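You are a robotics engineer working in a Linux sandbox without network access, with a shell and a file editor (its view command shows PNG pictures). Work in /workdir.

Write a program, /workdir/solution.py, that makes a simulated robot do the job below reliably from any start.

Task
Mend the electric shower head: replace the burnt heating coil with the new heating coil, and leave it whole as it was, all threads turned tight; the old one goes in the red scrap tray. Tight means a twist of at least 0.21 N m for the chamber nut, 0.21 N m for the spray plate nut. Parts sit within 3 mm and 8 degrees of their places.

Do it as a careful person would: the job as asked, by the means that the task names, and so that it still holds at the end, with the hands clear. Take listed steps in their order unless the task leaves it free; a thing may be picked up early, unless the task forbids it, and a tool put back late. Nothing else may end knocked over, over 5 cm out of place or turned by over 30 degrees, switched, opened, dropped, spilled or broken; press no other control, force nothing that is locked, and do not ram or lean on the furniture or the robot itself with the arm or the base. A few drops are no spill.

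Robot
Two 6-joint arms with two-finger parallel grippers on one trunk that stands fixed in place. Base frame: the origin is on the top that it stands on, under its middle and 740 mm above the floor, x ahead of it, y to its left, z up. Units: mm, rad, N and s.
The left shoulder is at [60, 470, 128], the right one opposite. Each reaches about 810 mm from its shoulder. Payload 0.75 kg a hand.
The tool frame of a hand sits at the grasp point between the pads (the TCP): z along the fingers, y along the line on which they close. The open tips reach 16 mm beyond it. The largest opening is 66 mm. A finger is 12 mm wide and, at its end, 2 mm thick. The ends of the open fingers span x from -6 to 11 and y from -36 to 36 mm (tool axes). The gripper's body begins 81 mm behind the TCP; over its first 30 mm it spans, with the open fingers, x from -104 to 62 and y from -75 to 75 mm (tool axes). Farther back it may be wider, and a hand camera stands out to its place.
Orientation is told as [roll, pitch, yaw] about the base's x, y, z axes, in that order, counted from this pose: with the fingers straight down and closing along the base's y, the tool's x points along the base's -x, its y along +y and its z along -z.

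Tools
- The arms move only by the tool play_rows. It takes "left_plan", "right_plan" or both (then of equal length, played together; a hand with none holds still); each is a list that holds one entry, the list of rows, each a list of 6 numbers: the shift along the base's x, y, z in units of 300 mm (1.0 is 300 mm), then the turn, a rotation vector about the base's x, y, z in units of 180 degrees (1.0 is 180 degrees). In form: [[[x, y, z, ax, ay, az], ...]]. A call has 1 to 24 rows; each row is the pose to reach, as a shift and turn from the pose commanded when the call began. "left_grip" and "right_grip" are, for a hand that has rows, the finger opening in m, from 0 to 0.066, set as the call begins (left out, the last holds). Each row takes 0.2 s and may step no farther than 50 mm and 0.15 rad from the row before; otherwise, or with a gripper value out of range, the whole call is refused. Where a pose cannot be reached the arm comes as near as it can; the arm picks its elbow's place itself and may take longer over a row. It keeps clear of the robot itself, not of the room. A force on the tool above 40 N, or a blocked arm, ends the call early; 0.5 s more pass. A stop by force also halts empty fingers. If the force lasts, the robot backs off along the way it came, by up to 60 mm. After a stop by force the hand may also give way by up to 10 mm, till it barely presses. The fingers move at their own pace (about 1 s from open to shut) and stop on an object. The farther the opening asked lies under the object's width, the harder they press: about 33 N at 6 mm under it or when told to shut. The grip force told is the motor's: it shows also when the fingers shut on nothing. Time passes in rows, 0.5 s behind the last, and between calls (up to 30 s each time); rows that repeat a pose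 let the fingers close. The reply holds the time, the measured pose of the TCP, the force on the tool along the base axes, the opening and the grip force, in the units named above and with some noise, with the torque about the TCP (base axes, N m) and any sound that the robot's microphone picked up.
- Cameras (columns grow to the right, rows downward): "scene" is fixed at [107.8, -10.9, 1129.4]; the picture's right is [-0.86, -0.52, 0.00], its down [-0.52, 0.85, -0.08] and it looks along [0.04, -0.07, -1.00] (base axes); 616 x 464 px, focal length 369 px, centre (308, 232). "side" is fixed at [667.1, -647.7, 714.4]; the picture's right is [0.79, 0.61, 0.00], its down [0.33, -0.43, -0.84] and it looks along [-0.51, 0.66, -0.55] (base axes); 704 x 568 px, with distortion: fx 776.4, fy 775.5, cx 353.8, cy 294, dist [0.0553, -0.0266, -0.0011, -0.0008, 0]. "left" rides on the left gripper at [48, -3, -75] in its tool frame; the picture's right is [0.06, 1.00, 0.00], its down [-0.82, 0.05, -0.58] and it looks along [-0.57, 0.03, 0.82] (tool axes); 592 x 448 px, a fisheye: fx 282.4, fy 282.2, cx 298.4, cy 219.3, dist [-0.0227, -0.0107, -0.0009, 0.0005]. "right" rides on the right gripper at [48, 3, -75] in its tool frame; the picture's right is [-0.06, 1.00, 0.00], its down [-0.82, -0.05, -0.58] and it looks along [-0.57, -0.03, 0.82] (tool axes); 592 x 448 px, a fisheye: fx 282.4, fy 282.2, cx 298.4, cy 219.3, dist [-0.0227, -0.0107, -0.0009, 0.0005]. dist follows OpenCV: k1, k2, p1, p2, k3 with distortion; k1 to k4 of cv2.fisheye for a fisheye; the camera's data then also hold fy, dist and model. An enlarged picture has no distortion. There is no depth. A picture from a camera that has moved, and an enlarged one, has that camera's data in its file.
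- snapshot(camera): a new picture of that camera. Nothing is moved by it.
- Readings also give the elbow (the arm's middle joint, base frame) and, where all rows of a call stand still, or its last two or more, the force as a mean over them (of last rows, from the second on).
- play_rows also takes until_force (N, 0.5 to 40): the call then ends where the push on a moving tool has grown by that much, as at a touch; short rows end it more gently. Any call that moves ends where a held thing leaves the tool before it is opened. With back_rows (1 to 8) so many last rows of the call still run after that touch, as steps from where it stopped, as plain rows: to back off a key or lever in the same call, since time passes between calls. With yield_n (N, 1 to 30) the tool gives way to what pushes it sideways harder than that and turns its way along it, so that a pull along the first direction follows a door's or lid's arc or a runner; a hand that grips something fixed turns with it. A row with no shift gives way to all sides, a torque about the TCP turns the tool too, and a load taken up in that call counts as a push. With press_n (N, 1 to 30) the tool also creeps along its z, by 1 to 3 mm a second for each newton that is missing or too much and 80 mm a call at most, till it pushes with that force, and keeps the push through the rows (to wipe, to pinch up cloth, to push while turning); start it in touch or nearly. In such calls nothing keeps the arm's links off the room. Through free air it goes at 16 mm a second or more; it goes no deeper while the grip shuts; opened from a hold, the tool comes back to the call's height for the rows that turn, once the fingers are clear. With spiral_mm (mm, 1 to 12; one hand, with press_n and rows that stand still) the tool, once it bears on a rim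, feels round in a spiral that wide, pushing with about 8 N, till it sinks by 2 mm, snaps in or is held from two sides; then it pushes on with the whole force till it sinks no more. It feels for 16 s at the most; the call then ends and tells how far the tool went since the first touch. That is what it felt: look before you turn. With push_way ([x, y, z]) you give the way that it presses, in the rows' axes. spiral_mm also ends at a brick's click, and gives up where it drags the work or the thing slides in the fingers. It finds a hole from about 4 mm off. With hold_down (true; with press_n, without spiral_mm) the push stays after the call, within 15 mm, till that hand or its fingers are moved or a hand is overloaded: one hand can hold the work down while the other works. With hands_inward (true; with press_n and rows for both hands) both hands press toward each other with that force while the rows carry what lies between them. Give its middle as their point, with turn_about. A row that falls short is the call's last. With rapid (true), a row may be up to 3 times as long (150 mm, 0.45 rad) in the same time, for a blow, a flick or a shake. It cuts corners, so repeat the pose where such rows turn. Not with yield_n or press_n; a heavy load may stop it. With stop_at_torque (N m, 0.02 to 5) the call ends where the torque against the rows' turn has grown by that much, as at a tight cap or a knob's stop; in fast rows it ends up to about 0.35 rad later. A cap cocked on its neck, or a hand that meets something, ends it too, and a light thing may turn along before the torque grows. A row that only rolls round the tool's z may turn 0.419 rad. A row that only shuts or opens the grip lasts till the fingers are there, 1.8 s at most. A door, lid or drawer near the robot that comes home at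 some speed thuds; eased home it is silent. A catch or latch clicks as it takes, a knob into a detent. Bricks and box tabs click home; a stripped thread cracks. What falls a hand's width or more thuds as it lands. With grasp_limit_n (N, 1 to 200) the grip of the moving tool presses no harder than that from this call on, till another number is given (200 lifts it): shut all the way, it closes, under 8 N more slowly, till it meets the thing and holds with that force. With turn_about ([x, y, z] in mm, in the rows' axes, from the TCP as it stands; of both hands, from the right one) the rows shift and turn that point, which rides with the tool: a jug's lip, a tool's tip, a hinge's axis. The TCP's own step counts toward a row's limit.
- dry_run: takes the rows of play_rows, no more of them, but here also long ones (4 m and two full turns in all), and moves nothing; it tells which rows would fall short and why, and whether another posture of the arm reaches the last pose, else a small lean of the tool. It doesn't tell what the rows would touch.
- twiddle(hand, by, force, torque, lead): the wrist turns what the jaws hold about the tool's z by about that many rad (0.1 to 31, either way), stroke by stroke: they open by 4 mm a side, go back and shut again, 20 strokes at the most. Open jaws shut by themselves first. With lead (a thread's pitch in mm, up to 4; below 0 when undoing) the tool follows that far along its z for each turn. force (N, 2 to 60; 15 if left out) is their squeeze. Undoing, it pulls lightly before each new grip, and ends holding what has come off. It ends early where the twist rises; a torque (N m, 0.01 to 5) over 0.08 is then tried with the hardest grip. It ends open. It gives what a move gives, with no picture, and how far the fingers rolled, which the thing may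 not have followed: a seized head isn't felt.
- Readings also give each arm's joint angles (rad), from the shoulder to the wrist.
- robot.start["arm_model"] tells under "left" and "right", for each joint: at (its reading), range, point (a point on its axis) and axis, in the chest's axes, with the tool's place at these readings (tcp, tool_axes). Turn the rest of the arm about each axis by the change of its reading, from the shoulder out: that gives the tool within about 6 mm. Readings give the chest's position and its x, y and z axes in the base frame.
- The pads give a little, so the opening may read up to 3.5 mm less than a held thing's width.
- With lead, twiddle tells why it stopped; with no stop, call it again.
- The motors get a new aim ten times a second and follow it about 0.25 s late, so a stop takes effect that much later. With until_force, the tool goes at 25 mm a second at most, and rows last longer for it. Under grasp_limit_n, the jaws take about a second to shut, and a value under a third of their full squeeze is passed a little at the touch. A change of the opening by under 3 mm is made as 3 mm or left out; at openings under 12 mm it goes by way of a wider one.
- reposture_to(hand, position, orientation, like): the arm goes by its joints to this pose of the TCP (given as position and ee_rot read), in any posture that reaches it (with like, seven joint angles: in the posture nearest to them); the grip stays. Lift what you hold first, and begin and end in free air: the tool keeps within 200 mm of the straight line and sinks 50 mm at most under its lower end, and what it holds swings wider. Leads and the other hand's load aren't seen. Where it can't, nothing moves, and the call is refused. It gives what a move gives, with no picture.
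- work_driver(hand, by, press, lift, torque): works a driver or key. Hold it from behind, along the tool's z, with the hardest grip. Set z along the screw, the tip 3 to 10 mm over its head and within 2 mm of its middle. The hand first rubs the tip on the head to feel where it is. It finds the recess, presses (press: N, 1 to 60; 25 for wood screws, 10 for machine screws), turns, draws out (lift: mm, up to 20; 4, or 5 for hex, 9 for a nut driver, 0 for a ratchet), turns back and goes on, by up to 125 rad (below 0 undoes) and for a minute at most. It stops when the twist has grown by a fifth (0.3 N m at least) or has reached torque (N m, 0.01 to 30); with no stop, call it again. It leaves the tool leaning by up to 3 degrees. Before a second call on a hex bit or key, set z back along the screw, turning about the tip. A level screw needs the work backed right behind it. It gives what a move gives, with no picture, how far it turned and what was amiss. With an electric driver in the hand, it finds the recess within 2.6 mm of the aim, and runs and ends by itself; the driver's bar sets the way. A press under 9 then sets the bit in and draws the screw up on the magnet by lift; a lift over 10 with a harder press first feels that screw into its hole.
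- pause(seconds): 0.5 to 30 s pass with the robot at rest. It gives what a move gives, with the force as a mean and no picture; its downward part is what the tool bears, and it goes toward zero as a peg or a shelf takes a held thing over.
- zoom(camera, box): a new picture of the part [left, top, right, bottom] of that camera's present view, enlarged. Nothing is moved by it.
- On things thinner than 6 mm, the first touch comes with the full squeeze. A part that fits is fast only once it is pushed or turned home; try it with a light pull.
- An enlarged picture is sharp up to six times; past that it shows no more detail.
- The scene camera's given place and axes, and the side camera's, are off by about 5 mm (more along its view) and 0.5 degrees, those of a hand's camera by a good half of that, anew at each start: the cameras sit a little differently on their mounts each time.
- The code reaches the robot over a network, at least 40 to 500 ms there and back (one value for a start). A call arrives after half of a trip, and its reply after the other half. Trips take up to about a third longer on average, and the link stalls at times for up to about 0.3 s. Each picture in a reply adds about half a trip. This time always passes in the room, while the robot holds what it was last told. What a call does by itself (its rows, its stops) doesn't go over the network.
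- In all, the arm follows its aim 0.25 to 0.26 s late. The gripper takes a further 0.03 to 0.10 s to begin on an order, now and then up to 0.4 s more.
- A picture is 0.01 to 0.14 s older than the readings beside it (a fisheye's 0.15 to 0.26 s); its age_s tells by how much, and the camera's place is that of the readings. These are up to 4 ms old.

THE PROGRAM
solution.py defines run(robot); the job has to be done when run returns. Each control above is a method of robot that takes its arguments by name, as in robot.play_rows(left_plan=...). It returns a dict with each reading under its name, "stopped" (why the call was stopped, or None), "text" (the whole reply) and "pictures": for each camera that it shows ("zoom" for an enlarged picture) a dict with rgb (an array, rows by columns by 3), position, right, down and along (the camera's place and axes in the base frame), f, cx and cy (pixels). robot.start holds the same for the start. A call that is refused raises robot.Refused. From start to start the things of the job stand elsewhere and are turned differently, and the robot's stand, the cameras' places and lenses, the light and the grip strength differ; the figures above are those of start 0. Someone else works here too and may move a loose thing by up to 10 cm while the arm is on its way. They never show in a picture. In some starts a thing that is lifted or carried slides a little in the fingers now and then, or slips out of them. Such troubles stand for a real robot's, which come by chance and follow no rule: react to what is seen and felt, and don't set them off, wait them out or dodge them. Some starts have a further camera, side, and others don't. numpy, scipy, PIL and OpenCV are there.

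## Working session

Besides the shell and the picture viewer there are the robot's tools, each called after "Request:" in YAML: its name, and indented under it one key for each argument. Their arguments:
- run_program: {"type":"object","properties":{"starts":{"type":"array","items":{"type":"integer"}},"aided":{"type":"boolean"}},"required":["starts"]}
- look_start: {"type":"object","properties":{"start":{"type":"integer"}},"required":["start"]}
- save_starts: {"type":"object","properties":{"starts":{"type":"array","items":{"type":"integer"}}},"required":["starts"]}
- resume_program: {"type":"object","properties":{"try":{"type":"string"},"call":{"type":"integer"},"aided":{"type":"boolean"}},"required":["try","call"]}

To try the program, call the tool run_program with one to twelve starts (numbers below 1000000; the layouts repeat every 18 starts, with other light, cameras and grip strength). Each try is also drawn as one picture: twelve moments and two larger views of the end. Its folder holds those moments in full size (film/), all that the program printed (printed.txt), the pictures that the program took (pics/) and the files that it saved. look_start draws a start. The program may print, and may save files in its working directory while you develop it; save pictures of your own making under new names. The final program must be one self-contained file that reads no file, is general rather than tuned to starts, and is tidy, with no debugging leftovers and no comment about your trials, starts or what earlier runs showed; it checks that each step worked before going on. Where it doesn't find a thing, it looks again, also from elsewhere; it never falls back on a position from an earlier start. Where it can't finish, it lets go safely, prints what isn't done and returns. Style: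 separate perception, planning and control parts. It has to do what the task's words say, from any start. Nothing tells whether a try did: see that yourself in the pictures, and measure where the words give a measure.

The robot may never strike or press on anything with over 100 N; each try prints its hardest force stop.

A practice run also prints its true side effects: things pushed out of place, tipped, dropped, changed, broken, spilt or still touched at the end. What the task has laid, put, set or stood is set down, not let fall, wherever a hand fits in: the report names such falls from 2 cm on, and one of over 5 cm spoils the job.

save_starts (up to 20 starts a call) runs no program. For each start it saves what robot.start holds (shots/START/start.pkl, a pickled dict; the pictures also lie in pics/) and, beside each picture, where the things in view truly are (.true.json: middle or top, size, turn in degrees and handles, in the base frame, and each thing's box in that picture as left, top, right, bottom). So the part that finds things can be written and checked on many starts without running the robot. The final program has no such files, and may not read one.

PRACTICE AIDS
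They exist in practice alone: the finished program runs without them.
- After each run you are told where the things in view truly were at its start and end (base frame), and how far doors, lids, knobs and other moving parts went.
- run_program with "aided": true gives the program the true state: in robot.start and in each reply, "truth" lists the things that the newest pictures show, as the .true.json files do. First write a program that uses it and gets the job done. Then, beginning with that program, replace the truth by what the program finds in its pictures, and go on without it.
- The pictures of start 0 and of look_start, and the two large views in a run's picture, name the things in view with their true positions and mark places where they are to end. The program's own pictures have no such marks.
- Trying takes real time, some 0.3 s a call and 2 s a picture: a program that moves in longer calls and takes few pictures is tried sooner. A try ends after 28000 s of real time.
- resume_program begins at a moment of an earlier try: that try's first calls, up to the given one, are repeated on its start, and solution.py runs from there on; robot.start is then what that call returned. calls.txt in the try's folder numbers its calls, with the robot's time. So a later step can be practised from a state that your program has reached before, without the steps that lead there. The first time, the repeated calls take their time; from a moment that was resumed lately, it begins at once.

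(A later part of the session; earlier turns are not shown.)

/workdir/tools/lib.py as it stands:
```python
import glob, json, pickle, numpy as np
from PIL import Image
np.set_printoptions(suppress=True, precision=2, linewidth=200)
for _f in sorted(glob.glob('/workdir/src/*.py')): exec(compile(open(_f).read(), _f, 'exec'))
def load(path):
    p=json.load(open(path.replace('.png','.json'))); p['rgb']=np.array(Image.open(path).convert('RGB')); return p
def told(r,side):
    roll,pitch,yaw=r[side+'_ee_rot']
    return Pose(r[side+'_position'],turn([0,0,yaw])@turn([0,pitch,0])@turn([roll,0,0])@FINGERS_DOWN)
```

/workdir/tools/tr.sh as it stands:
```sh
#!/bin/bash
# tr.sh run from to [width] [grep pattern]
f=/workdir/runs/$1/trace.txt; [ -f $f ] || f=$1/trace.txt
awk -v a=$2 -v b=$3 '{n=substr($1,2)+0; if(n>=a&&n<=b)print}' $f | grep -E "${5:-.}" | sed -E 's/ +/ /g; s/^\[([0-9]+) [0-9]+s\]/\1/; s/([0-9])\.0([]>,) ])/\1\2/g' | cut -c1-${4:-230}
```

```bash
cd /workdir; cat src/70_repair*
```

```text
# =============================================================================
# Control: the repair
# =============================================================================

STROKE = 2.85  # the wrist rolls this far each way at a nut
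NUT_CLEAR = 44.0  # the opening at which it rolls back
TIGHT = 0.29  # N m beyond the wrist's own friction; the task asks for 0.21
PECKS = (np.zeros(3), *circle(1.9, 0, 6), *circle(3.4, 0, 6) @ turn(UP * np.pi / 6))
ATTEMPTS = 4


class Repair:
    """One arm, the holder, steadies the head by its pipe and changes the coils; the worker handles the covers."""

    def __init__(self, robot):
        self.arms = self.worker, self.holder = Arm(robot, "left"), Arm(robot, "right")
        self.worker.other, self.holder.other = self.holder, self.worker
        self.seen = Lookout(robot, self.arms)
        self.porter = None  # the arm that is nearest to where the head belongs
        self.home = self.site = None
        self.coil_loose = False

    def steps(self):
        """Each step first looks how things stand, so that it can be begun again."""
        steps = [("find the shower head and the scrap tray", self.find_things),
                 ("bring the head to where both hands reach it", self.set_up),
                 ("stand the new coil ready", self.stand_new_coil)]
        steps += [(f"take off the {part.name}", partial(self.remove, part)) for part in COVERS]
        steps += [("put the burnt coil in the scrap tray", self.scrap_old_coil),
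                  ("fit the new coil", self.fit_new_coil)]
        for part in reversed(COVERS):
            steps.append((f"put the {part.name} back", partial(self.refit, part)))
            if part.thread:
                steps.append((f"tighten the {part.name}", partial(self.screw_down, part)))
        return [*steps, ("put the head back in its place", self.finish)]

    def carry_out(self, steps):
        for index, (task, step) in enumerate(steps):
            if not any(self.attempt(task, step) for _ in range(ATTEMPTS)):
                print("Not done:", "; ".join(task for task, _ in steps[index:]))
                return
        print("The shower head is mended.")

    def attempt(self, task, step):
        try:
            step()
            return True
        except Trouble as trouble:
            print(f"While trying to {task}: {trouble}")
        for arm in sorted(self.arms, key=lambda arm: arm.pitch):
            with suppress(Trouble):
                self.unload(arm)
            with suppress(Trouble):
                arm.let_go()
                arm.retire(0)
        return False

    # --- carrying parts

    def unload(self, arm):
        """Set down whatever a hand still carries, or note where it was lost."""
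        part = arm.load
        if part and arm.holds(part.width):
            with suppress(Trouble):
                self.set_down(arm, self.spot_for(arm, part))
        if arm.load:
            self.seen.places[part] = upright(arm.pose.p, part.height)
            if arm.holds(part.width):
                arm.lower(part.height + part.hold)

    def spot_for(self, arm, part, near=None, berth=95):
        near = (self.site.p + arm.shoulder) / 2 if near is None else near
        obstacles = [*self.seen.obstacles(part), *holder_lane(self.site), (self.seen.head.p, berth)]
        with suppress(Trouble):
            return self.seen.bench.free_spot(arm, part.radius, near, obstacles)
        for _ in self.seen.hand_views(arm):
            pass
        return self.seen.bench.free_spot(arm, part.radius, near, obstacles)

    def set_down(self, arm, spot):
        part = arm.load
        goal = arm.over(spot, spot[2] + part.height + part.hold - 1.5)
        arm.travel(goal.shifted(18 * UP), passing_height(part))
        arm.check_load()
        arm.move(goal, pace=4, rest=True, touching=True)
        self.seen.places[part] = upright(spot, spot[2] + part.height)
        arm.let_go()

    def comes_free(self, arm):
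        """Lift the held part a little. If the head comes along, set it down again and let go."""
        start, landmark = arm.pose, PLATE if arm.load is PLATE_NUT else BODY
        arm.move(start.shifted(18 * UP), pace=4, rest=True, touching=True)
        arm.check_load()
        found = find_part(arm.look(), landmark, upright(self.seen.head.p, landmark.top), 10)
        if found and found.p[2] < landmark.top + 5 and arm.pose.p[2] > start.p[2] + 8:
            return True
        arm.move(start, pace=4, rest=True, touching=True)
        arm.let_go()
        return False

    def draw_off(self, arm):
        """Draw the held part up and off the stud."""
        arm.rise(passing_height(arm.load), pace=8)
        arm.check_load()

    def thread_on(self, arm):
        """Feel the held part onto the stud, slide it down to its seat or its thread, and let go."""
        part, stud = arm.load, self.seen.head.p
        arm.travel(arm.over(stud, passing_height(part)), passing_height(part))
        arm.check_load()
        held = arm.sight(part, arm.pose * arm.grasp, 7, 4, 0.01)
        require(held, f"the {part.name} isn't to be seen in the hand")
        mouth = arm.pose.inverse().apply(held.apply(-part.mouth * UP))
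        axes = turn_onto(held.axis, UP) @ arm.pose.R if part.holes else arm.over(stud, 0).R

        def mouth_at(point, z):
            return Pose(at_height(point, z) - axes @ mouth, axes)

        def depth_under(level):
            return level - arm.pose.apply(mouth)[2]

        def enters(point, level):
            arm.move(mouth_at(point, level + 9), pace=6, rest=True)
            arm.settle(mouth_at(point, level + 3.5), across=0.5, height=1.5, tries=3, point=mouth)
            arm.nudge(mouth_at(point, level - 7), mouth, touching=True)
            if 1.2 < depth_under(level) < 3.8:
                arm.bear_down(9)
            return depth_under(level) >= 3.8

        seat = part.top - part.mouth + part.thread
        for level in (STUD_TIP, STUD_STEP):
            if seat < level:
                require(any(enters(stud + offset, level) for offset in PECKS), f"the {part.name} won't go on the stud")
        if not part.thread:
            arm.move(mouth_at(stud, seat - 2), pace=5, rest=True, touching=True)
            require(depth_under(seat) > -12, f"the {part.name} sticks on the stud")
        self.seen.places.pop(part, None)
        arm.let_go()

    # --- the head as a whole

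    def carry_head(self, arm, goal):
        """Lift the head by its top nut, or else by its stud, and set it down at the goal."""
        if PLATE_NUT in self.seen.places:
            self.seen.sight_stud(arm)
            tops = [part.top for part in COVERS if part not in self.seen.places]
            top, width = at_height(self.seen.head.p, max([104.5, *tops]) + 17.5), STUD_WIDTH
        else:
            nut = self.seen.sight_on_stud(arm, PLATE_NUT)
            require(nut and nut.p[2] < PLATE_NUT.top + 3, "the head has no handle to carry it by")
            top, width = at_height(nut.p, PLATE_NUT.top + PLATE_NUT.hold), PLATE_NUT.width
        way = plan_carry(arm, upright(top, 0, self.seen.head.yaw), goal, top[2])
        arm.move(Pose(at_height(top, SIGHT_HEIGHT), way[0].R), rest=True)
        arm.reach(way[0])
        arm.clasp(width)
        try:
            arm.move(way[0].shifted(11 * UP), pace=4, rest=True)
            arm.move(*(pose.shifted(11 * UP) for pose in way[1:]), pace=9, rest=True)
            arm.settle(way[-1].shifted(11 * UP), across=1.5, height=3, tries=2)
        finally:
            self.seen.head = upright(arm.pose.p, 0, self.seen.head.yaw + arm.pose.yaw - way[0].yaw)
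            if arm.holds(width):
                arm.move(arm.plumb(at_height(arm.pose.p, top[2] - 1)), pace=3, rest=True, touching=True)
            arm.let_go()

    def bring_head(self, arm, goal, slack):
        """See to it that the head stands within some mm of a goal, and its pipe's end too."""
        arm.make_room()
        for carried in range(4):
            self.seen.sight_head(arm)
            head = self.seen.head
            if max(radii(head.p - goal.p), 130 * abs(wrap(head.yaw - goal.yaw))) < slack * (1 + carried / 2):
                return
            require(carried < 3, "the head won't stand where it should")
            self.carry_head(arm, goal)

    def hold_pipe(self):
        arm = self.holder
        if not (arm.pitch > 0.9 and arm.holds(2 * PIPE_RADIUS)):
            self.bring_head(arm, self.site, 20)
            arm.reach_from_side(pipe_grip(arm, self.seen.head))
            arm.clasp(2 * PIPE_RADIUS)

    # --- nuts

    def centre_on(self, nut, place, roll):
        """Roll to where the strokes begin, and go down round a nut; gives the TCP's place for the work."""
        arm = self.worker
        arm.roll(roll, hold=2)
        from_behind = arm.sight(nut, place, 5, 4) or place
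        target = at_height((place.p + from_behind.p) / 2, nut.top + nut.hold)
        arm.reach(arm.plumb(target), across=0.6)
        return target

    def wind_back(self, target, roll):
        arm = self.worker
        require(arm.roll(roll, grip=NUT_CLEAR, wait=3, hold=1), "the open fingers catch on something")
        arm.settle(arm.plumb(target), across=1.2, height=2, tries=2)

    def unscrew(self, nut, place, strokes):
        """Undo a nut by so many strokes, and take hold of it."""
        arm = self.worker
        target = self.centre_on(nut, place, -STROKE)
        arm.clasp(nut.width)
        arm.roll(0.5 - STROKE, step=0.05)
        for next_roll in [-STROKE] * (strokes - 1) + [0]:
            require(arm.roll(STROKE, grip=0, wait=4) and arm.holds(nut.width), f"the {nut.name} can't be turned")
            self.wind_back(target, next_roll)
        arm.take(nut, upright(target, nut.top + nut.thread), [arm.plumb(target + nut.thread * UP)])

    def turns_tight(self, nut, target):
        """Turn a nut on by small steps; tells whether the twist has reached its mark."""
        arm = self.worker
        arm.grip(NUT_CLEAR)
        self.wind_back(target, 1.5)

        def twist_after_step():
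            arm.roll(arm.aim[5] - 0.05, hold=1)
            return -arm.twist

        friction = np.median([twist_after_step() for _ in range(4)])
        arm.clasp(nut.width)
        twists, tight = [0.0], False
        while not tight and len(twists) < 30:
            twists.append(twist_after_step() - friction)
            tight = np.mean(twists[-2:]) > TIGHT or np.sum(twists[-8:]) / 8 > TIGHT - 0.04
        arm.roll(arm.q[5])
        return tight

    def screw_down(self, nut):
        arm = self.worker
        self.hold_pipe()
        place = self.put_on(arm, nut)
        target = self.centre_on(nut, place, STROKE)
        for stroke in range(12):
            arm.clasp(nut.width)
            if stroke < 2:
                arm.bear_down(5)
            far_from_seat = place.p[2] - nut.top - stroke * STROKE / np.pi > 3
            if not arm.roll(-STROKE, step=0.4 if far_from_seat else 0.24, stop_at_torque=0.1):
                if self.turns_tight(nut, target):
                    break
            self.wind_back(target, STROKE)
        else:
            raise Trouble(f"the {nut.name} doesn't come tight")
        arm.let_go()
        place = self.seen.sight_on_stud(arm, nut)
        require(place and place.p[2] < nut.top + 3, f"the {nut.name} isn't down on its seat")

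    # --- coils

    def stand_new_coil(self):
        """See to it that the new coil stands upright, clear of where the holder works."""
        for _ in range(6):
            arm = self.seen.examine_new_coil()
            coil = self.seen.places[NEW_COIL]
            if coil.tilt < 0.1 and all(radii(coil.p - point) > size + 25 for point, size in holder_lane(self.site)):
                return arm
            spot = self.spot_for(arm, NEW_COIL, coil.apply([0, 0, -20]), berth=175 if coil.tilt > 0.8 else 95)
            for grip, put in plan_coil_moves(arm, coil, spot):
                if arm.can_reach(*way_to(grip, 55)) and arm.can_reach(*way_to(put, 60)):
                    self.move_new_coil(arm, coil, grip, put)
                    break
            else:
                raise Trouble("the hand can't get at the new coil")
        raise Trouble("the new coil won't stand")

    def move_new_coil(self, arm, coil, grip, put):
        arm.move(way_to(grip, 55)[0], pace=15, rest=True)
        arm.take(NEW_COIL, coil, [grip])
        arm.rise(grip.p[2] + 45, pace=8)
        arm.move(*plan_arc(arm.shoulder, arm.pose, put.shifted(50 * UP)), pace=12)
        arm.move(put.shifted(14 * UP), pace=10, rest=True)
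        arm.check_load()
        arm.move(put.shifted(-UP), pace=4, rest=True, touching=True)
        self.seen.places[NEW_COIL] = put * arm.grasp
        arm.let_go()
        arm.move(way_to(put, 60)[0], pace=10)

    def pull_old_coil(self):
        """The worker holds the head down by its stud while the holder pulls the coil off its contacts."""
        worker, holder = self.worker, self.holder
        self.hold_pipe()
        self.seen.sight_stud(worker)
        worker.reach_from_side(stud_grip(worker, self.seen.head))
        worker.clasp(STUD_WIDTH)
        holder.let_go()
        facing = holder.facing(self.seen.head.p)
        holder.retire(facing)
        holder.travel(holder.over(self.seen.head.p - 45 * heading(facing), 117, pitch=np.radians(30)), 137)
        coil = holder.sight(OLD_COIL, upright(self.seen.head.p, OLD_COIL.top), 10)
        require(coil, "the burnt coil isn't to be seen")
        holder.reach(holder.over(coil.p, OLD_COIL.top - 3, pitch=np.radians(30)), across=1, height=1.5)
        holder.clasp(OLD_COIL.width)
        worker_start, holder_start, height, holder.heard = worker.q, holder.q, holder.pose.p[2], ""
        for force in (6, *range(9, 26, 2)):
            if not (worker.bear_down(force + 1, worker_start) and holder.bear_down(-force, holder_start)):
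                break
            self.coil_loose = "pop" in holder.heard or holder.pose.p[2] > height + 3
            if self.coil_loose:
                break
        holder.bear_down(0, holder_start)
        worker.bear_down(0, worker_start)
        for arm in (holder, worker):
            arm.let_go()
            arm.retire(arm.facing(self.seen.head.p))
        require(self.coil_loose, "the burnt coil won't come loose")

    def scrap_old_coil(self):
        arm = self.holder
        if not self.coil_loose:
            self.pull_old_coil()
        arm.make_room()
        coil = self.seen.locate(arm, OLD_COIL)
        if self.seen.in_tray(OLD_COIL):
            return
        arm.take(OLD_COIL, coil)
        if OLD_COIL not in self.seen.places:
            self.coil_loose = self.comes_free(arm)
            require(self.coil_loose, "the burnt coil is still fast")
        self.draw_off(arm)
        self.seen.seek_tray(self.seen.views_round(arm, self.seen.tray.p))
        self.set_down(arm, at_height(self.seen.tray.p, TRAY_FLOOR))
        self.seen.locate(arm, OLD_COIL)
        require(self.seen.in_tray(OLD_COIL), "the burnt coil isn't in the tray")

    def fit_new_coil(self):
        arm = self.holder
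        if radii(self.seen.places.get(NEW_COIL, self.seen.head).p - self.seen.head.p) > BODY.radius:
            arm = self.stand_new_coil()
        arm.make_room()
        arm.heard = ""
        coil = self.put_on(arm, NEW_COIL)
        touch = max(coil.p[2] - 1, NEW_COIL.top + 1) + 15
        arm.move(arm.over(coil.p, touch + 12), pace=10, rest=True)
        arm.grip(19)
        arm.reach(arm.over(coil.p, touch + 3), across=1, height=1.5)
        start = arm.q
        for force in (8, 12, 15, 18, 20, 22, 24):
            if not arm.bear_down(force, start) or "snap" in arm.heard:
                break
        arm.bear_down(0, start)
        arm.let_go()
        if "snap" not in arm.heard:
            arm.take(NEW_COIL, self.put_on(arm, NEW_COIL))
            require(not self.comes_free(arm), "the new coil hasn't snapped home")

    # --- the steps

    def find_things(self):
        self.seen.seek_tray(self.seen.wide_views())
        self.holder = self.seen.nearest_arm(self.seen.tray.p)
        self.worker = self.holder.other
        self.porter = self.seen.seek_head()
        self.seen.sight_head(self.porter)
        self.home, self.site = self.seen.head, work_site(self.seen.head, self.holder)

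    def set_up(self):
        self.bring_head(self.porter, self.site, 15)
        self.porter.retire(0)
        require(self.seen.calibrate(self.porter.other, doubt=3), "the pictures of the spray plate don't agree")

    def remove(self, part):
        arm = self.worker
        self.hold_pipe()
        place = self.seen.locate(arm, part)
        if part in self.seen.places:
            return
        if part.thread:
            self.unscrew(part, place, int(np.ceil((part.thread + 0.6) * np.pi / STROKE)))
        else:
            arm.take(part, place)
        require(part.holes or self.comes_free(arm), f"the {part.name} doesn't come off")
        self.draw_off(arm)
        self.set_down(arm, self.spot_for(arm, part))
        self.seen.locate(arm, part)
        require(part in self.seen.places, f"the {part.name} is still on the stud")

    def put_on(self, arm, part):
        """See to it that a part sits on the stud, at its seat or on its thread; gives its pose."""
        for _ in range(3):
            if part in self.seen.places:
                self.seen.sight_stud(arm)
            place = self.seen.locate(arm, part)
            if part not in self.seen.places and place.p[2] < part.top + part.thread + 3.5:
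                return place
            arm.take(part, place)
            arm.rise(arm.pose.p[2] + 20, pace=6)
            self.thread_on(arm)
        raise Trouble(f"the {part.name} won't go down to its seat")

    def refit(self, part):
        self.hold_pipe()
        self.put_on(self.worker, part)

    def finish(self):
        self.worker.retire(0)
        self.holder.let_go()
        self.holder.retire(0)
        self.bring_head(self.porter, self.home, 10)
        self.porter.retire(0)


def run(robot):
    repair = Repair(robot)
    repair.carry_out(repair.steps())
```

```bash
cd /workdir; cat tools/t_stop.py; ls; ls runs 2>/dev/null | tail -30; cat dev/dev.py
```

```text
import sys
exec(open('/workdir/tools/lib.py').read())
np.set_printoptions(suppress=True,precision=1,linewidth=200)
for run in sys.argv[1:]:
    D=pickle.load(open(f'/workdir/runs/{run}/log.pkl','rb')); S=D['start']
    class Rb: start=dict(S,pictures=pickle.load(open('/workdir/shots/0/start.pkl','rb'))['pictures']); Refused=Exception
    arms={s:Arm(Rb,s) for s in ('left','right')}; cmd={s:arms[s].kinematics.forward(arms[s].aim) for s in arms}; L=D['log']
    for i,(n,name,kw,r) in enumerate(L):
        if name=='reposture_to':
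            ro,p,y=kw['orientation']; cmd[kw['hand']]=Pose(kw['position'],turn([0,0,y])@turn([0,p,0])@turn([ro,0,0])@FINGERS_DOWN)
        if name!='play_rows': continue
        s='left' if 'left_plan' in kw else 'right'; rows=kw[s+'_plan'][0]; x=np.array(rows[-1]); A=arms[s]; A._read(r); T=told(r,s)
        if 'torque grew' in A.stopped:
            c=cmd[s]; tw=A.twist; seq=[]
            for m in L[i+1:i+8]:
                if m[1]!='play_rows' or s+'_plan' not in m[2] or m[3]['stopped']: break
                A._read(m[3]); seq.append((np.array(m[2][s+'_plan'][0][-1]),A.q))
            def f(v):
                C=T.varied(v); out=[]
                for k,(x,q) in enumerate(seq):
                    C=Pose(C.p+300*x[:3],turn(np.pi*x[3:])@C.R)
                    if k: out.append((q-A.kinematics.inverse(C,q)-A.SLACK.mean(0))/[2,10,8,2,4,4]*1000)
                return np.concatenate(out)
            o=least_squares(f,np.zeros(6),x_scale=FIT_UNITS,diff_step=None); v=o.x
            print(run,n,'tw %.2f'%tw,'C-T',v[:3],v[3:]*1000,'| pre-T',c.p-T.p,turn_vector(turn_onto(T.axis,c.axis))[:2]*1000,'| T tilt',turn_vector(turn_onto(-UP,T.axis))[:2]*1000,'rms %.1f'%np.sqrt(np.mean(o.fun**2)))
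            cmd[s]=T.varied(v)
        elif A.stopped: cmd[s]=T
        else: cmd[s]=Pose(cmd[s].p+300*x[:3],turn(np.pi*x[3:])@cmd[s].R)
build.sh
dev
exp
old
pics
runs
shots
solution.py
src
start0
tools
v
023_start8
024_start0
024_start1
024_start3
024_start5
026_start0
026_start1
026_start13
026_start14
026_start17
026_start2
026_start3
026_start34
026_start4
026_start6
026_start8
026_start9
027_start2
028_start10
028_start11
028_start12
028_start15
028_start16
028_start18
028_start2
028_start22
028_start35
028_start5
028_start7
028_start8


# ---- development logging
import pickle as _pk, traceback as _tb, io as _io, base64 as _b64, zlib as _zl, functools as _ft, time as _time
np.set_printoptions(suppress=True, precision=1, linewidth=250)
STATE_B64 = None
FIRST, LAST, EXTRA = 0, 99, None
VIEWS = {}; STACK = []
NAMES = {BODY: 'shower head body', OLD_COIL: 'burnt heating coil', NEW_COIL: 'new heating coil', CHAMBER: 'heating chamber',
         CHAMBER_NUT: 'chamber nut', BOWL: 'spreader bowl', PLATE: 'spray plate', PLATE_NUT: 'spray plate nut'}
def _s(x):
    if isinstance(x, Pose): return '<%.1f %.1f %.1f y%.0f t%.1f>' % (*x.p, np.degrees(x.yaw), np.degrees(min(x.tilt, np.pi - x.tilt) if abs(x.axis[2]) > 0.9 else x.tilt))
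    if isinstance(x, Part): return x.name
    if isinstance(x, Arm): return x.side[0].upper()
    if isinstance(x, View): return 'view'
    if isinstance(x, (float, np.floating)): return '%.3g' % x if abs(x) < 10 else '%.1f' % x
    if isinstance(x, np.ndarray): return '[' + ' '.join('%.1f' % v for v in x.ravel()[:8]) + ']'
    if isinstance(x, list) and len(x) > 4: return '..'
    if isinstance(x, (list, tuple)): return '(' + ','.join(map(_s, x[:4])) + ')'
    if isinstance(x, (Repair, Lookout, Bench)): return ''
    return str(x)[:40]
def _t(part):
    t = REC.truth.get(NAMES.get(part, part))
    if not t: return ''
    c = np.array(t['centre'], float)
    if part is BODY: c = c - 23 * heading(np.radians(t['yaw'] + 90))
    return '{%s %.0f %.0f %s y%.0f t%s%s}' % (t['name'].split()[-1] if part not in (OLD_COIL, NEW_COIL) else t['name'].split()[0], c[0], c[1], '-'.join('%.0f' % z for z in t['foot_top_z']),
        wrap(t['yaw'] + 90 * (part is BODY), 360), t['tilt'], '' if t['n'] == REC.n else ' old%d' % (REC.n - t['n']))
def _arm(a): return '%s@%s w%.0f' % (a.side[0].upper(), _s(a.pose), a.width)
def _trace(owner, name, after=None, enter=False):
    f = getattr(owner, name) if owner else globals()[name]
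    @_ft.wraps(f)
    def g(*a, **k):
        head = name + '(' + ' '.join(filter(None, [*map(_s, a), *('%s=%s' % (x, _s(y)) for x, y in k.items())])) + ')'
        if enter: say('>' + head)
        STACK.append(name); t0 = _time.process_time()
        try: r = f(*a, **k)
        except Trouble as e:
            STACK.pop(); say('!' + name, e); raise
        STACK.pop(); dt = _time.process_time() - t0
        if after is not False: say(name if enter else head, '' if r is None else '= ' + _s(r), after(*a) if after else '', 'cpu%.0f' % dt if dt > 2 and not owner else '')
        return r
    if owner: setattr(owner, name, g)
    else: globals()[name] = g
_trace(None, 'find_part', lambda v, p, *a: _t(p))
for _n in ('find_tip', 'find_pipe', 'find_heads'): _trace(None, _n, lambda *a: _t(BODY))
for _n in ('find_places', 'fit_coil'): _trace(None, _n, lambda *a: _t(NEW_COIL))
_trace(None, 'find_tray', lambda *a: _t('red scrap tray'))
_trace(Bench, 'free_spot')
_trace(Arm, 'reach', lambda a, *w: 'miss %s' % _s(a.pose.p - w[-1].p))
_trace(Arm, 'can_reach')
_trace(Arm, 'clasp', lambda a, *r: _arm(a) + ' ' + _t(BODY))
_trace(Arm, 'bear_down', lambda a, *r: _arm(a) + ' f' + _s(np.array(REC.last[a.side + '_force'])) + ' ' + a.heard[-8:] + _t(BODY))
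_trace(Arm, 'reach_from_side', lambda a, *r: 'q' + _s(a.q))
_trace(Arm, 'restate_aim', lambda a: _arm(a))
_trace(Arm, 'let_go', lambda a: _arm(a))
_trace(Lookout, 'calibrate', lambda s, a, *r: _s(s.head) + ' q%s foot%s cam%s' % (_s(a.calibration.errors[:6] * 1000), _s(a.calibration.errors[6:9]), _s(a.calibration.errors[12:])) + _t(BODY))
_trace(Repair, 'carry_head', lambda s, *r: _s(s.seen.head) + _t(BODY), True)
_trace(Repair, 'comes_free', lambda s, a: _arm(a) + _t(BODY))
_trace(Repair, 'set_down', lambda s, a, *r: _arm(a), True)
_trace(Repair, 'thread_on', lambda s, a: _arm(a), True)
_trace(Repair, 'wind_back', lambda s, *r: _arm(s.worker) + _t(BODY) + ''.join(_t(p) for p in (PLATE_NUT, CHAMBER_NUT) if REC.truth.get(NAMES[p], {}).get('n') == REC.n))
_trace(Repair, 'turns_tight', lambda s, nut, *r: ' '.join('%.0f' % (100 * t) for t in TWISTS[-34:]) + _t(nut) + _t(BODY))
_trace(Repair, 'unload', None, True)
_fit = Calibration.fit
def _logged_fit(self, sightings, *a):
    r = _fit(self, sightings, *a); say('fit', len(sightings), len(sightings[-1][2]), _s(r)); return r
Calibration.fit = _logged_fit
_nudge = Arm.nudge
def _logged_nudge(self, goal, point=np.zeros(3), *a, **k):
    before = self.pose.apply(point); _nudge(self, goal, point, *a, **k)
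    if k.get('touching'): say('peck from', _s(before), 'to', _s(self.pose.apply(point)), 'goal', _s(goal.apply(point)), _t(self.load), _t(BODY))
Arm.nudge = _logged_nudge
TWISTS = []
_roll = Arm.roll
def _logged_roll(self, to, *a, **k):
    r = _roll(self, to, *a, **k)
    if STACK[-1:] == ['turns_tight']: TWISTS.append(-self.twist)
    elif 'stop_at_torque' in k or k.get('grip') == 0: TWISTS.clear(); say('stroke', r, _arm(self), 'q6 %.2f tw %.2f' % (self.q[5], self.twist), _t(BODY))
    return r
Arm.roll = _logged_roll
_look = Arm.look
def _logged_look(self, box=None):
    v = _look(self, box)
    VIEWS[REC.n] = dict(tag=REC.task + ' / ' + ' '.join(STACK), side=self.side, zoom=box is not None, pose=(v.pose.p, v.pose.R), tool=(self.pose.p, self.pose.R), opening=self.width,
                        truth={k: t for k, t in REC.truth.items() if t['n'] == REC.n})
    return v
Arm.look = _logged_look
class _Rec:
    def __init__(s, robot):
        s._r = robot; s.start = s.last = robot.start; s.Refused = robot.Refused; s.log = []; s.n = 0; s.f = open('trace.txt', 'w'); s.truth = {}; s.t = robot.start.get('time_s', 0); s.task = ''
        s._truth(robot.start)
    def _truth(s, r):
        for t in r.get('truth') or []: s.truth[t['name']] = dict(t, n=s.n)
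    def say(s, *a):
        print(f'[{s.n} {s.t:.0f}s]', *[x for x in a if not (isinstance(x, str) and x == '')], file=s.f, flush=True)
    def __getattr__(s, name):
        if name.startswith('__'): raise AttributeError(name)
        def f(**kw):
            try:
                r = getattr(s._r, name)(**kw)
            except s.Refused as e:
                s.say('  <%s> REFUSED' % name, str(e)[:300]); raise
            s.n += 1; s._truth(r); s.t = r.get('time_s', s.t)
            if 'left_force' in r: s.last = r
            pics = {k: {a: b for a, b in p.items() if a != 'rgb'} for k, p in r.get('pictures', {}).items()}
            s.log.append((s.n, name, kw, {**{k: v for k, v in r.items() if k != 'pictures'}, 'pictures': pics}))
            x = [l for l in r['text'].split('\n') if l and not l.startswith(('left_', 'right_', 'chest', 'time_s', 'left joints', 'right joints', 'taken', 'stops so far', 'stopped')) and 'it has an f' not in l and 'every row is' not in l]
            if x or r['stopped']: s.say('  <%s>' % name, (r['stopped'] or '').split('; the commanded')[0], str(x)[:200] if x else '', '/'.join(STACK))
            return r
        return f
    def dump(s):
        _pk.dump(VIEWS, open('views.pkl', 'wb'))
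        _pk.dump(dict(log=s.log, start={k: v for k, v in s.start.items() if k != 'pictures'}), open('log.pkl', 'wb'))
class _P(_pk.Pickler):
    def persistent_id(s, o):
        if o is REC: return 'REC'
        if isinstance(o, type) and globals().get(o.__name__) is o and o.__module__ == Pose.__module__: return 'cls:' + o.__name__
        if isinstance(o, Part): return 'cls:' + next(k for k in ('BODY', 'OLD_COIL', 'NEW_COIL', 'CHAMBER', 'CHAMBER_NUT', 'BOWL', 'PLATE', 'PLATE_NUT') if globals()[k] is o)
        if isinstance(o, np.ndarray) and o.size > 150000: return 'none'
        if isinstance(o, np.ndarray) and o.shape == Bench().points.shape: return 'grid'
class _U(_pk.Unpickler):
    def persistent_load(s, i):
        return REC if i == 'REC' else None if i == 'none' else Bench().points if i == 'grid' else globals()[i[4:]]
def stash(label, obj):
    with open(f'state_{REC.n:04d}_{label}.pkl', 'wb') as f: _P(f).dump((REC.n, REC.truth, obj))
def restore():
    REC.n, truth, obj = _U(_io.BytesIO(_zl.decompress(_b64.b64decode(STATE_B64)))).load()
    REC.truth = {**truth, **REC.truth}
    return obj
def run(robot):
    global say, REC
    REC = _Rec(robot); say = REC.say
    try:
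        repair = restore() if STATE_B64 else Repair(REC)
        def logged(index, task, step):
            def f():
                REC.task = task; say('=====', index, task); del STACK[:]
                try: step()
                except Trouble as e: say('##### TROUBLE', e); raise
                stash('step%d' % (index + 1), repair)
            return task, f
        steps = [logged(i, *s) for i, s in enumerate(repair.steps())][FIRST:LAST]
        repair.carry_out(steps + ([logged(98, 'extra', lambda: EXTRA(repair))] if EXTRA else []))
        say('end cpu %.0f' % _time.process_time())
    except Exception:
        say(_tb.format_exc()[-1500:]); print(_tb.format_exc().strip().split('\n')[-1])
    finally:
        REC.dump()
```

```bash
cd /workdir; cat tools/lib.py; cat tools/ed.py; python3 tools/t_stop.py 028_start5 028_start7 028_start10 028_start11 028_start12 2>&1 | tail -30
```

```text
import glob, json, pickle, numpy as np
from PIL import Image
np.set_printoptions(suppress=True, precision=2, linewidth=200)
for _f in sorted(glob.glob('/workdir/src/*.py')): exec(compile(open(_f).read(), _f, 'exec'))
def load(path):
    p=json.load(open(path.replace('.png','.json'))); p['rgb']=np.array(Image.open(path).convert('RGB')); return p
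def told(r,side):
    roll,pitch,yaw=r[side+'_ee_rot']
    return Pose(r[side+'_position'],turn([0,0,yaw])@turn([0,pitch,0])@turn([roll,0,0])@FINGERS_DOWN)
def sub(f,a,b,n=1):
    f={'G':'10_geometry','T':'15_parts','P':'20_perception','C':'30_calibration','N':'40_planning','A':'50_arm','L':'60_lookout','R':'70_repair'}.get(f,f)
    f=f if '/' in f else f'/workdir/src/{f}.py'
    s=open(f).read(); assert s.count(a)>=1,(f,a)
    if n==1: assert s.count(a)==1,(f,a,s.count(a))
    open(f,'w').write(s.replace(a,b))
028_start5 480 tw 0.37 C-T [-0.5 -3.3  4.6] [-27.5 -13.1  44.1] | pre-T [ 4.2 -4.5  6.7] [-28.5  -6.3] | T tilt [ 10.5 -30.8] rms 0.9
028_start5 522 tw 0.14 C-T [ 1.7 -3.4  4.6] [-23.4   7.8  14.9] | pre-T [1.7 0.8 0.6] [-2.6 -2.4] | T tilt [ 13.2 -31.9] rms 1.0
028_start5 654 tw 0.25 C-T [-1.2 -3.   5.1] [-29.7  -8.   25.7] | pre-T [-1.4 -3.5 12.6] [-30.7  -5.4] | T tilt [  2.4 -33.3] rms 0.8
028_start5 695 tw 0.16 C-T [ 0.2 -0.8 11.4] [-17.   -7.7  25.1] | pre-T [ 2.2  0.3 -0.7] [ 2.6 -3.8] | T tilt [ 13.4 -32.9] rms 0.5
028_start7 475 tw 0.10 C-T [ 0.2  1.7 11. ] [22.3 -3.7 14.8] | pre-T [-0.   6.4  6.7] [32.7 -5.5] | T tilt [20.6  6.7] rms 0.7
028_start7 527 tw 0.11 C-T [-8.4  3.1  8.5] [13.4  5.9 36.4] | pre-T [-13.6   4.2  12.9] [12.4 27. ] | T tilt [44.6 -5.2] rms 0.5
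028_start7 666 tw 0.15 C-T [1.4 2.7 4.5] [30.3  3.7 17.2] | pre-T [ 3.5  2.6 10.1] [29.2 -6. ] | T tilt [39.8  9.1] rms 0.8
028_start7 709 tw 0.13 C-T [0.8 2.  9.6] [16.6 -5.8 25.3] | pre-T [-3.1  1.   0.9] [2.3 2.4] | T tilt [29.4  7.2] rms 0.6
028_start10 475 tw 0.52 C-T [ 1.6 -2.4  5.1] [-21.9 -11.2  68.3] | pre-T [ 3.6 -1.9 12.9] [-25.7  -7.8] | T tilt [36.9 26.1] rms 1.0
028_start10 516 tw 0.19 C-T [0.9 0.7 7.6] [-6.8 -4.4 29.7] | pre-T [ 2.6  2.8 -0.3] [11.5 -1.1] | T tilt [35.1 34.1] rms 0.3
028_start10 643 tw 0.17 C-T [-0.2 -2.4  3.6] [-23.3 -16.5  14.7] | pre-T [ 1.5 -4.4  6.7] [-25.4 -12.6] | T tilt [29.1 27.2] rms 0.7
028_start11 469 tw 0.08 C-T [ 0.1 -3.5  3.3] [-21.9 -18.8   6.6] | pre-T [-1.8 -3.3 15.2] [-31.1  -6.3] | T tilt [44.  21.3] rms 1.2
028_start11 570 tw 0.04 C-T [-0.6 -2.6  9.8] [-22.5  -4.1  11.3] | pre-T [2.5 0.3 2.5] [-4.9 -0.5] | T tilt [39.2 18.9] rms 1.0
028_start11 616 tw 0.20 C-T [ 0.6 -3.6  6.1] [-25.1  -6.7  25.1] | pre-T [-3.7 -4.5 11.9] [-64.  -15.1] | T tilt [89.2 14.7] rms 0.9
028_start11 658 tw 0.11 C-T [ 0.9 -3.3  6.7] [-19.4  -0.2  17.8] | pre-T [-0.8 -0.3  0.9] [-3.4  1.4] | T tilt [46.1 28.9] rms 1.2
028_start11 811 tw 0.17 C-T [-0.5 -2.8  3.8] [-24.4 -11.6  20.3] | pre-T [ 1.3 -1.5 12.7] [-28.6  -6.9] | T tilt [28.2 20.5] rms 0.6
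028_start12 460 tw 0.54 C-T [-0.4 -3.3  4.4] [-28.  -11.3  65.8] | pre-T [ 5.2 -0.5 12.3] [-22.4 -11.1] | T tilt [-27.3   3.1] rms 1.0
028_start12 502 tw 0.17 C-T [ 3.3 -0.1  3.4] [-9.3  7.5 33.5] | pre-T [ 3.5  3.5 -0.5] [11.5 -0.8] | T tilt [-23.9   2.3] rms 0.9
028_start12 629 tw 0.17 C-T [ 0.6 -3.1  5.8] [-25.8 -12.   23.1] | pre-T [-1.6 -3.6 10.9] [-29.   -9.6] | T tilt [-28.6   1.8] rms 1.0
028_start12 671 tw 0.12 C-T [ 0.9 -2.7  4. ] [-20.6   7.3  22.9] | pre-T [-1.4 -0.5 -0.8] [ 2.7 -2.3] | T tilt [-10.6   3.6] rms 0.7
```

```bash
cd /workdir; ls runs; cat tools/t_events.py; for r in runs/0{23,24,26,27,28}_*; do echo "$r: $(grep -c TROUBLE $r/trace.txt) $(grep -h -i 'slipped\|left the\|leaves' $r/trace.txt | head -3 | cut -c1-150 | tr '\n' '|')"; done
```

```text
002_start2
003_start2
004_start2
004_start5
004_start9
005_start10
005_start12
005_start16
005_start2
005_start5
005_start9
006_start2
007_start2
008_start2
009_start2
010_start2
011_start2
012_start2
013_start2
014_start2
015_start0
015_start1
015_start10
015_start3
015_start4
015_start5
015_start6
015_start7
015_start8
015_start9
016_start2
017_start2
018_start0
018_start2
018_start3
019_start3
020_start3
021_start0
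021_start2
021_start3
022_start0
022_start2
023_start0
023_start2
023_start3
023_start4
023_start8
024_start0
024_start1
024_start3
024_start5
026_start0
026_start1
026_start13
026_start14
026_start17
026_start2
026_start3
026_start34
026_start4
026_start6
026_start8
026_start9
027_start2
028_start10
028_start11
028_start12
028_start15
028_start16
028_start18
028_start2
028_start22
028_start35
028_start5
028_start7
028_start8
import sys,pickle,numpy as np
for run in sys.argv[1:]:
    D=pickle.load(open(f'/workdir/runs/{run}/log.pkl','rb')); last={t['name']:(0,t) for t in D['start'].get('truth',[])}; tcp=[]; out=[]
    for n,name,kw,r in D['log']:
        for s in ('left','right'):
            if s+'_position' in r and r[s+'_width']<60: tcp.append((n,np.array(r[s+'_position'])))
        for t in r.get('truth') or []:
            if 'centre' not in t: continue
            if t['name'] in last:
                m,o=last[t['name']]; d=np.array(t['centre'])-o['centre']
                near=any(k>=m-1 and np.hypot(*(p-o['centre'])[:2])<45 for k,p in tcp[-400:])
                if (np.linalg.norm(d)>6 or abs(t['tilt']-o['tilt'])>10) and not near: out.append(f"{m}-{n} {t['name']} {o['centre']}->{t['centre']} tilt {t['tilt']}")
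            last[t['name']]=(n,t)
    print(run,*out,sep='\n    ')
runs/023_start0: 0 
runs/023_start2: 0 
runs/023_start3: 0 
runs/023_start4: 0 [214 362s]   <play_rows> stopped in row 14 (left hand): the held thing left the tool; the commanded pose is now the measured one ['stopped in row 14 (|
runs/023_start8: 0 
runs/024_start0: 0 [350 580s]   <play_rows> stopped in row 7 (left hand): the held thing left the tool; the commanded pose is now the measured one ['stopped in row 7 (le|
runs/024_start1: 0 
runs/024_start3: 0 
runs/024_start5: 0 
runs/026_start0: 0 
runs/026_start1: 0 
runs/026_start13: 0 
runs/026_start14: 0 
runs/026_start17: 0 
runs/026_start2: 4 
runs/026_start3: 0 
runs/026_start34: 0 
runs/026_start4: 0 
runs/026_start6: 0 
runs/026_start8: 4 
runs/026_start9: 0 
runs/027_start2: 0 
runs/028_start10: 2 
runs/028_start11: 2 [521 1079s]   <play_rows> stopped in row 21 (left hand): the held thing left the tool|
runs/028_start12: 2 
runs/028_start15: 1 
runs/028_start16: 0 
runs/028_start18: 2 
runs/028_start2: 4 
runs/028_start22: 2 [498 978s]   <play_rows> stopped in row 2 (left hand): the held thing left the tool turns_tight|[723 1372s]   <play_rows> stopped in row 1 (left hand): the held thing left the tool turns_tight|
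runs/028_start35: 4 
runs/028_start5: 2 
runs/028_start7: 1 
runs/028_start8: 5 [251 589s]   <play_rows> stopped in row 6 (left hand): the held thing left the tool comes_free|[251 589s] !comes_free the chamber nut has slipped out|[251 589s] ##### TROUBLE the chamber nut has slipped out|
```

```bash
cd /workdir; tools/tr.sh 023_start4 205 222 220; echo; tools/tr.sh 024_start0 340 356 220; echo; tools/tr.sh 028_start11 505 575 200; echo;  tools/tr.sh 028_start22 490 503 220
```

```text
209 reach [153. 6. 107.5] [ 1.95 -0.78 -0.69] [ 0.23 -0.38 -0.3 ] True True 3
211 hold spreader bowl [152.72 5.8 107. ] w 26.2 F [1.01 0.83 6.39] T [0.24 0.09 0.02] q6 0.057 lean 0.85
213 lifted body [153. 7.7] -100 tilt 3 z -4 (0 old) ([152, 7, 88], 170, 4, [56, 119], 0)
214 <play_rows> stopped in row 14 (left hand): the held thing left the tool; the commanded pose is now the measured one ['stopped in row 14 (left hand): the held thing left the tool; the commanded pose is now the measure
215 up body [153. 7.7] -100 tilt 3 z -4 (0 old) ([153, 6, 79], 173, 2, [49, 109], 0)
219 put [215.26 195.06 59.48] w 0 F [ 0.42 -0.1 3.25] T [0.2 0.12 0.04] q6 0.054 lean 0.15
222 ([153, 7, 79], 171, 2, [49, 108], 0)
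222 Traceback (most recent call last):

340 <play_rows> ['heard: pop']
341 pull 13 True True W [197.08 -16.48 111.3 ] [-0.4 -2.8 28.6] P [199.3 -13.39 64.63] [-3.4 15.5 -9.1] body [198. -12.2] 105 tilt 0 z 0 (0 old) ([199, -13, 48], 15, 0, [28, 68], 0)
343 pull 16 True True W [197.16 -17.44 108.52] [ 1. -0.9 32.3] P [199.81 -16.28 69.24] [ -2.2 9.8 -11.2] body [200. -14.2] 105 tilt 0 z 0 (0 old) ([199, -16, 53], 15, 0, [33, 73], 0)
345 pull 19 True True W [198.45 -19.36 103.83] [-0.7 -1.5 38.5] P [200.59 -19. 73. ] [ -3.8 13.2 -14.2] body [200.6 -17.3] 104 tilt 1 z 0 (0 old) ([200, -18, 56], 14, 1, [36, 77], 0)
349 relaxed [193.66 -15.61 73.54] [198.02 -17.76 109.49] body [194.4 -12.5] 117 tilt 0 z 0 (0 old) ([195, -12, 61], 12, 1, [41, 82], 0)
350 <play_rows> stopped in row 7 (left hand): the held thing left the tool; the commanded pose is now the measured one ['stopped in row 7 (left hand): the held thing left the tool; the commanded pose is now the measured 
354 out [191.11 -52.7 183.02] w 0 F [-1.93 9. -2.79] T [-0.26 -0.02 0.01] q6 0.059 lean 30.63 body [188. -50.] 90 tilt 0 z 0 (0 old) ([188, -50, 46], 84, 0, [26, 66], 0)

509 turns_tight(chamber nut [158.3 10.7 90.5]) = False 1 3 6 3 2 4 4 10 5 11 6 3 8 8 6 8 6 11 6 5 5 5 4 4 7 5 2 7 2 4 4 8 8 -1{nut 159 14 75-87 y74 t0}{body 160 13 0-129 y-102 t0}
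512 wind_back([158.3 10.7 90.5] 2.85) L@<158.3 12.1 94.6 y-92 t1.7> w44{body 159 13 0-128 y-102 t0}{nut 107 239 0-14 y-107 t0}{nut 159 13 75-87 y74 t0}
514 clasp(L 30) L@<157.4 11.7 95.6 y-93 t1.5> w31 {body 159 13 0-129 y-102 t0}
515 stroke True L@<155.9 13.1 98.6 y-59 t1.3> w31 q6 -2.84 tw -0.07 {body 157 15 2-132 y-101 t1}
518 wind_back([158.3 10.7 90.5] 2.85) L@<158.7 10.7 99.7 y-93 t0.8> w44{body 157 15 0-130 y-101 t1}{nut 107 239 0-14 y-107 t0}{nut 158 15 75-87 y109 t1}
520 clasp(L 30) L@<155.5 9.7 99.3 y-94 t0.6> w30 {body 158 15 0-130 y-101 t1}
521 <play_rows> stopped in row 21 (left hand): the held thing left the tool
521 stroke False L@<157.4 11.9 104.1 y-15 t1.2> w5 q6 -2.08 tw -0.01 {body 157 14 0-129 y-101 t0}
525 wind_back([158.3 10.7 90.5] 1.5) L@<158.8 11.2 99.9 y-171 t0.9> w44{body 157 14 0-128 y-101 t0}{nut 107 239 0-14 y-107 t0}{nut 158 13 74-85 y-133 t0}
531 !clasp the left hand has missed its grip
531 !turns_tight the left hand has missed its grip
531 ##### TROUBLE the left hand has missed its grip
531 >unload(L)
531 unload
532 let_go(L) L@<158.2 11.5 100.4 y178 t1.1> w66
534 restate_aim(L) L@<157.4 11.9 193.2 y178 t0.7> w66
536 >unload(R)
536 unload
537 let_go(R) R@<136.9 -80.7 35.4 y-100 t119.7> w66
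540 ===== 12 tighten the chamber nut
540 let_go(L) L@<294.9 470.6 320.3 y-180 t0.9> w66
544 find_part(view spray plate <158.1 11 116 y0 t0> 25) {plate 204 288 0-26 y-162 t0}
544 find_part(view spreader bowl <158.1 11 101 y0 t0> 25) {bowl 6 274 0-55 y143 t0}
544 find_part(view body <158.1 11 52 y0 t0> 25) = <156.3 12.5 52.8 y0 t0.1> {body 157 14 0-128 y-101 t0}
545 find_pipe((view) [156.3 12.8 0]) = -1.76 {body 157 14 0-128 y-101 t0}
549 reach(R <138 -81.4 36 y-101 t120> across=1.5 height=2 tries=3) miss [1 0.9 -0]
549 reach_from_side(R <138 -81.4 36 y-101 t120>) q[1.4 0.2 2.6 0 -0.6 -0.1]
551 clasp(R 26) R@<137.4 -79.9 36.2 y-102 t119.9> w26 {body 157 14 0-128 y-101 t0}
555 find_part(view spray plate <156.3 12.8 116 y0 t0> 12) {plate 204 288 0-26 y-162 t0}
555 find_part(view spreader bowl <156.3 12.8 101 y0 t0> 12) {bowl 6 274 0-55 y143 t0}
555 find_part(view body <156.3 12.8 52 y0 t0> 12) = <156.9 12 52 y-0 t0.3> {body 157 14 0-128 y-101 t0}
555 find_tip(view [156.9 12 128]) = [156.1 12.3 128] {body 157 14 0-128 y-101 t0}
555 find_part(view chamber nut <156.1 12.3 85.5 y0 t0> 6 4) = <156.5 12.7 85.9 y-0 t0.1> {nut 158 14 74-85 y-137 t0}
557 find_part(view chamber nut <156.5 12.7 85.9 y-0 t0.1> 5 4 0.005) = <156.3 11.1 86.3 y0 t0> {nut 158 14 74-85 y-137 t0}
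559 reach(L <156.4 11.9 90.5 y-94 t0> across=0.6) miss [-0.1 -0.5 0.4]
561 clasp(L 30) L@<155.9 11.2 91 y-94 t0.9> w30 {body 157 14 0-128 y-101 t0}
562 bear_down(L 5) = True L@<156 11.2 91.1 y-94 t0.9> w30 f[-0.9 6.7 6.8] {body 157 14 0-128 y-101 t0}
563 stroke True L@<156.7 11.2 89.4 y-60 t0.8> w30 q6 -2.84 tw -0.08 {body 158 14 0-128 y-101 t0}
566 wind_back([156.4 11.9 90.5] 2.85) L@<156.6 12.1 86.9 y-94 t0.4> w44{body 158 14 0-128 y-101 t0}{nut 107 239 0-14 y-107 t0}{nut 158 14 73-84 y-96 t0}
568 clasp(L 30) L@<156 12.7 86.7 y-94 t0.2> w30 {body 157 15 0-128 y-101 t0}
569 bear_down(L 5) = True L@<156.1 12.8 86.7 y-94 t0.3> w30 f[-0.5 -5.3 8.1] {body 157 15 0-128 y-101 t0}
570 <play_rows> stopped in row 3 (left hand): the torque grew by the amount asked
570 stroke False L@<156.1 12.9 86.6 y-123 t0.3> w30 q6 2.34 tw 0.04 {body 158 14 0-128 y-102 t0}
574 wind_back([156.4 11.9 90.5] 1.5) L@<155.3 11 92.1 y-170 t0.6> w44{body 158 14 0-128 y-102 t0}{nut 107 239 0-14 y-107 t0}{nut 158 14 73-84 y-125 t0}

498 <play_rows> stopped in row 2 (left hand): the held thing left the tool turns_tight
```

```bash
cd /workdir; tools/tr.sh 028_start8 240 290 230; grep -i "slip\|slid\|drop\|fell" runs/0{23,24,26,28}_*/*.txt -l | head; ls runs/028_start8
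```

```text
241 wind_back([158.9 7.3 90.5] -2.85) L@<158.4 7.4 89.8 y-59 t1.1> w44{body 166 9 0-129 y-102 t0}{nut 115 238 0-14 y158 t0}{nut 165 9 77-89 y-56 t0}
242 stroke True L@<156.7 7.3 90.3 y-94 t1.1> w30 q6 2.84 tw 0.02 {body 166 9 0-129 y-102 t0}
245 wind_back([158.9 7.3 90.5] 0) L@<160 7.3 91 y104 t0.9> w44{body 166 9 0-128 y-102 t0}{nut 115 238 0-14 y158 t0}{nut 165 9 78-89 y-92 t0}
248 reach(L <158.9 7.3 95.8 y104 t0>) miss [-0.3 -0.6 1.2]
250 clasp(L 30 25) L@<158.1 6.8 97.5 y103 t0.2> w31 {body 166 9 0-128 y-102 t0}
251 <play_rows> stopped in row 6 (left hand): the held thing left the tool comes_free
251 !comes_free the chamber nut has slipped out
251 ##### TROUBLE the chamber nut has slipped out
251 >unload(L)
251 unload
252 let_go(L) L@<158.5 6.4 116.8 y103 t0.2> w66
254 restate_aim(L) L@<158.8 4.9 200.1 y103 t1.7> w66
256 >unload(R)
256 unload
257 let_go(R) R@<140.4 -85 35.7 y-101 t119.7> w66
260 ===== 6 take off the chamber nut
260 let_go(L) L@<299.8 470.9 319.4 y180 t0.1> w66
263 find_part(view spray plate <158.6 7.4 116 y0 t0> 25) {plate 217 277 0-26 y-163 t0}
263 find_part(view spreader bowl <158.6 7.4 101 y0 t0> 25) {bowl 15 194 0-55 y150 t0}
263 find_part(view body <158.6 7.4 52 y0 t0> 25) = <158.2 9.2 52.1 y0 t0.1> {body 166 9 0-128 y-102 t0}
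264 find_pipe((view) [158.2 9.2 0]) = -1.76 {body 166 9 0-128 y-102 t0}
268 reach(R <139.9 -85 36 y-102 t120> across=1.5 height=2 tries=3) miss [-0.2 -0.5 -1.1]
268 reach_from_side(R <139.9 -85 36 y-102 t120>) q[1.3 0.2 2.6 0 -0.6 0]
270 clasp(R 26) R@<140.8 -85.7 34.9 y-101 t119.8> w26 {body 166 9 0-128 y-102 t0}
274 find_part(view chamber nut <157.7 6.3 11.5 y0 t0> 18 4 0.005) = <155.2 -10.6 17.1 y-0 t0> {nut 166 9 77-89 y-91 t0}
274 ===== 7 take off the chamber
276 find_part(view spray plate <158.2 9.2 116 y0 t0> 12) {plate 217 277 0-26 y-163 t0}
276 find_part(view spreader bowl <158.2 9.2 101 y0 t0> 12) {bowl 15 194 0-55 y150 t0}
276 find_part(view body <158.2 9.2 52 y0 t0> 12) = <157.3 7.2 52.2 y0 t0> {body 166 9 0-128 y-102 t0}
276 find_tip(view [157.3 7.2 128]) = [157.2 7.7 128] {body 166 9 0-128 y-102 t0}
276 find_part(view chamber <157.2 7.7 74 y0 t0> 6 4) = <157.3 7.3 71.9 y-0 t0.2> {chamber 166 9 22-72 y168 t0}
277 can_reach(L <157.3 7.3 105.9 y102 t0> <157.3 7.3 73.9 y102 t0>) = True
279 reach(L <157.3 7.3 105.9 y102 t0> <157.3 7.3 73.9 y102 t0>) miss [0.5 0.3 -0.2]
281 clasp(L 48 20) L@<157.3 7 73.7 y102 t0.5> w48 {body 166 9 0-128 y-102 t0}
283 find_part(view body <157.2 7.7 52 y0 t0> 10) = <155.9 8.1 52.6 y0 t0.1> {body 165 9 0-128 y-102 t0}
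283 comes_free(L) = True L@<155.4 7.9 85.1 y102 t1> w48{body 165 9 0-128 y-102 t0}
284 free_spot(L 25 [110 240 64] ..) = [162 160 0]
284 >set_down(L [162 160 0])
289 let_go(L) L@<161.8 159.7 49.2 y108 t0.1> w66
289 set_down L@<161.8 159.7 49.2 y108 t0.1> w66
runs/028_start8/printed.txt
runs/028_start8/trace.txt
calls.txt
film
film.png
log.pkl
pics
printed.txt
solution.py
state_0030_step1.pkl
state_0072_step2.pkl
state_0104_step3.pkl
state_0172_step4.pkl
state_0193_step5.pkl
state_0211_step6.pkl
state_0274_step7.pkl
state_0292_step8.pkl
state_0351_step9.pkl
state_0441_step10.pkl
state_0484_step11.pkl
trace.txt
views.pkl
```

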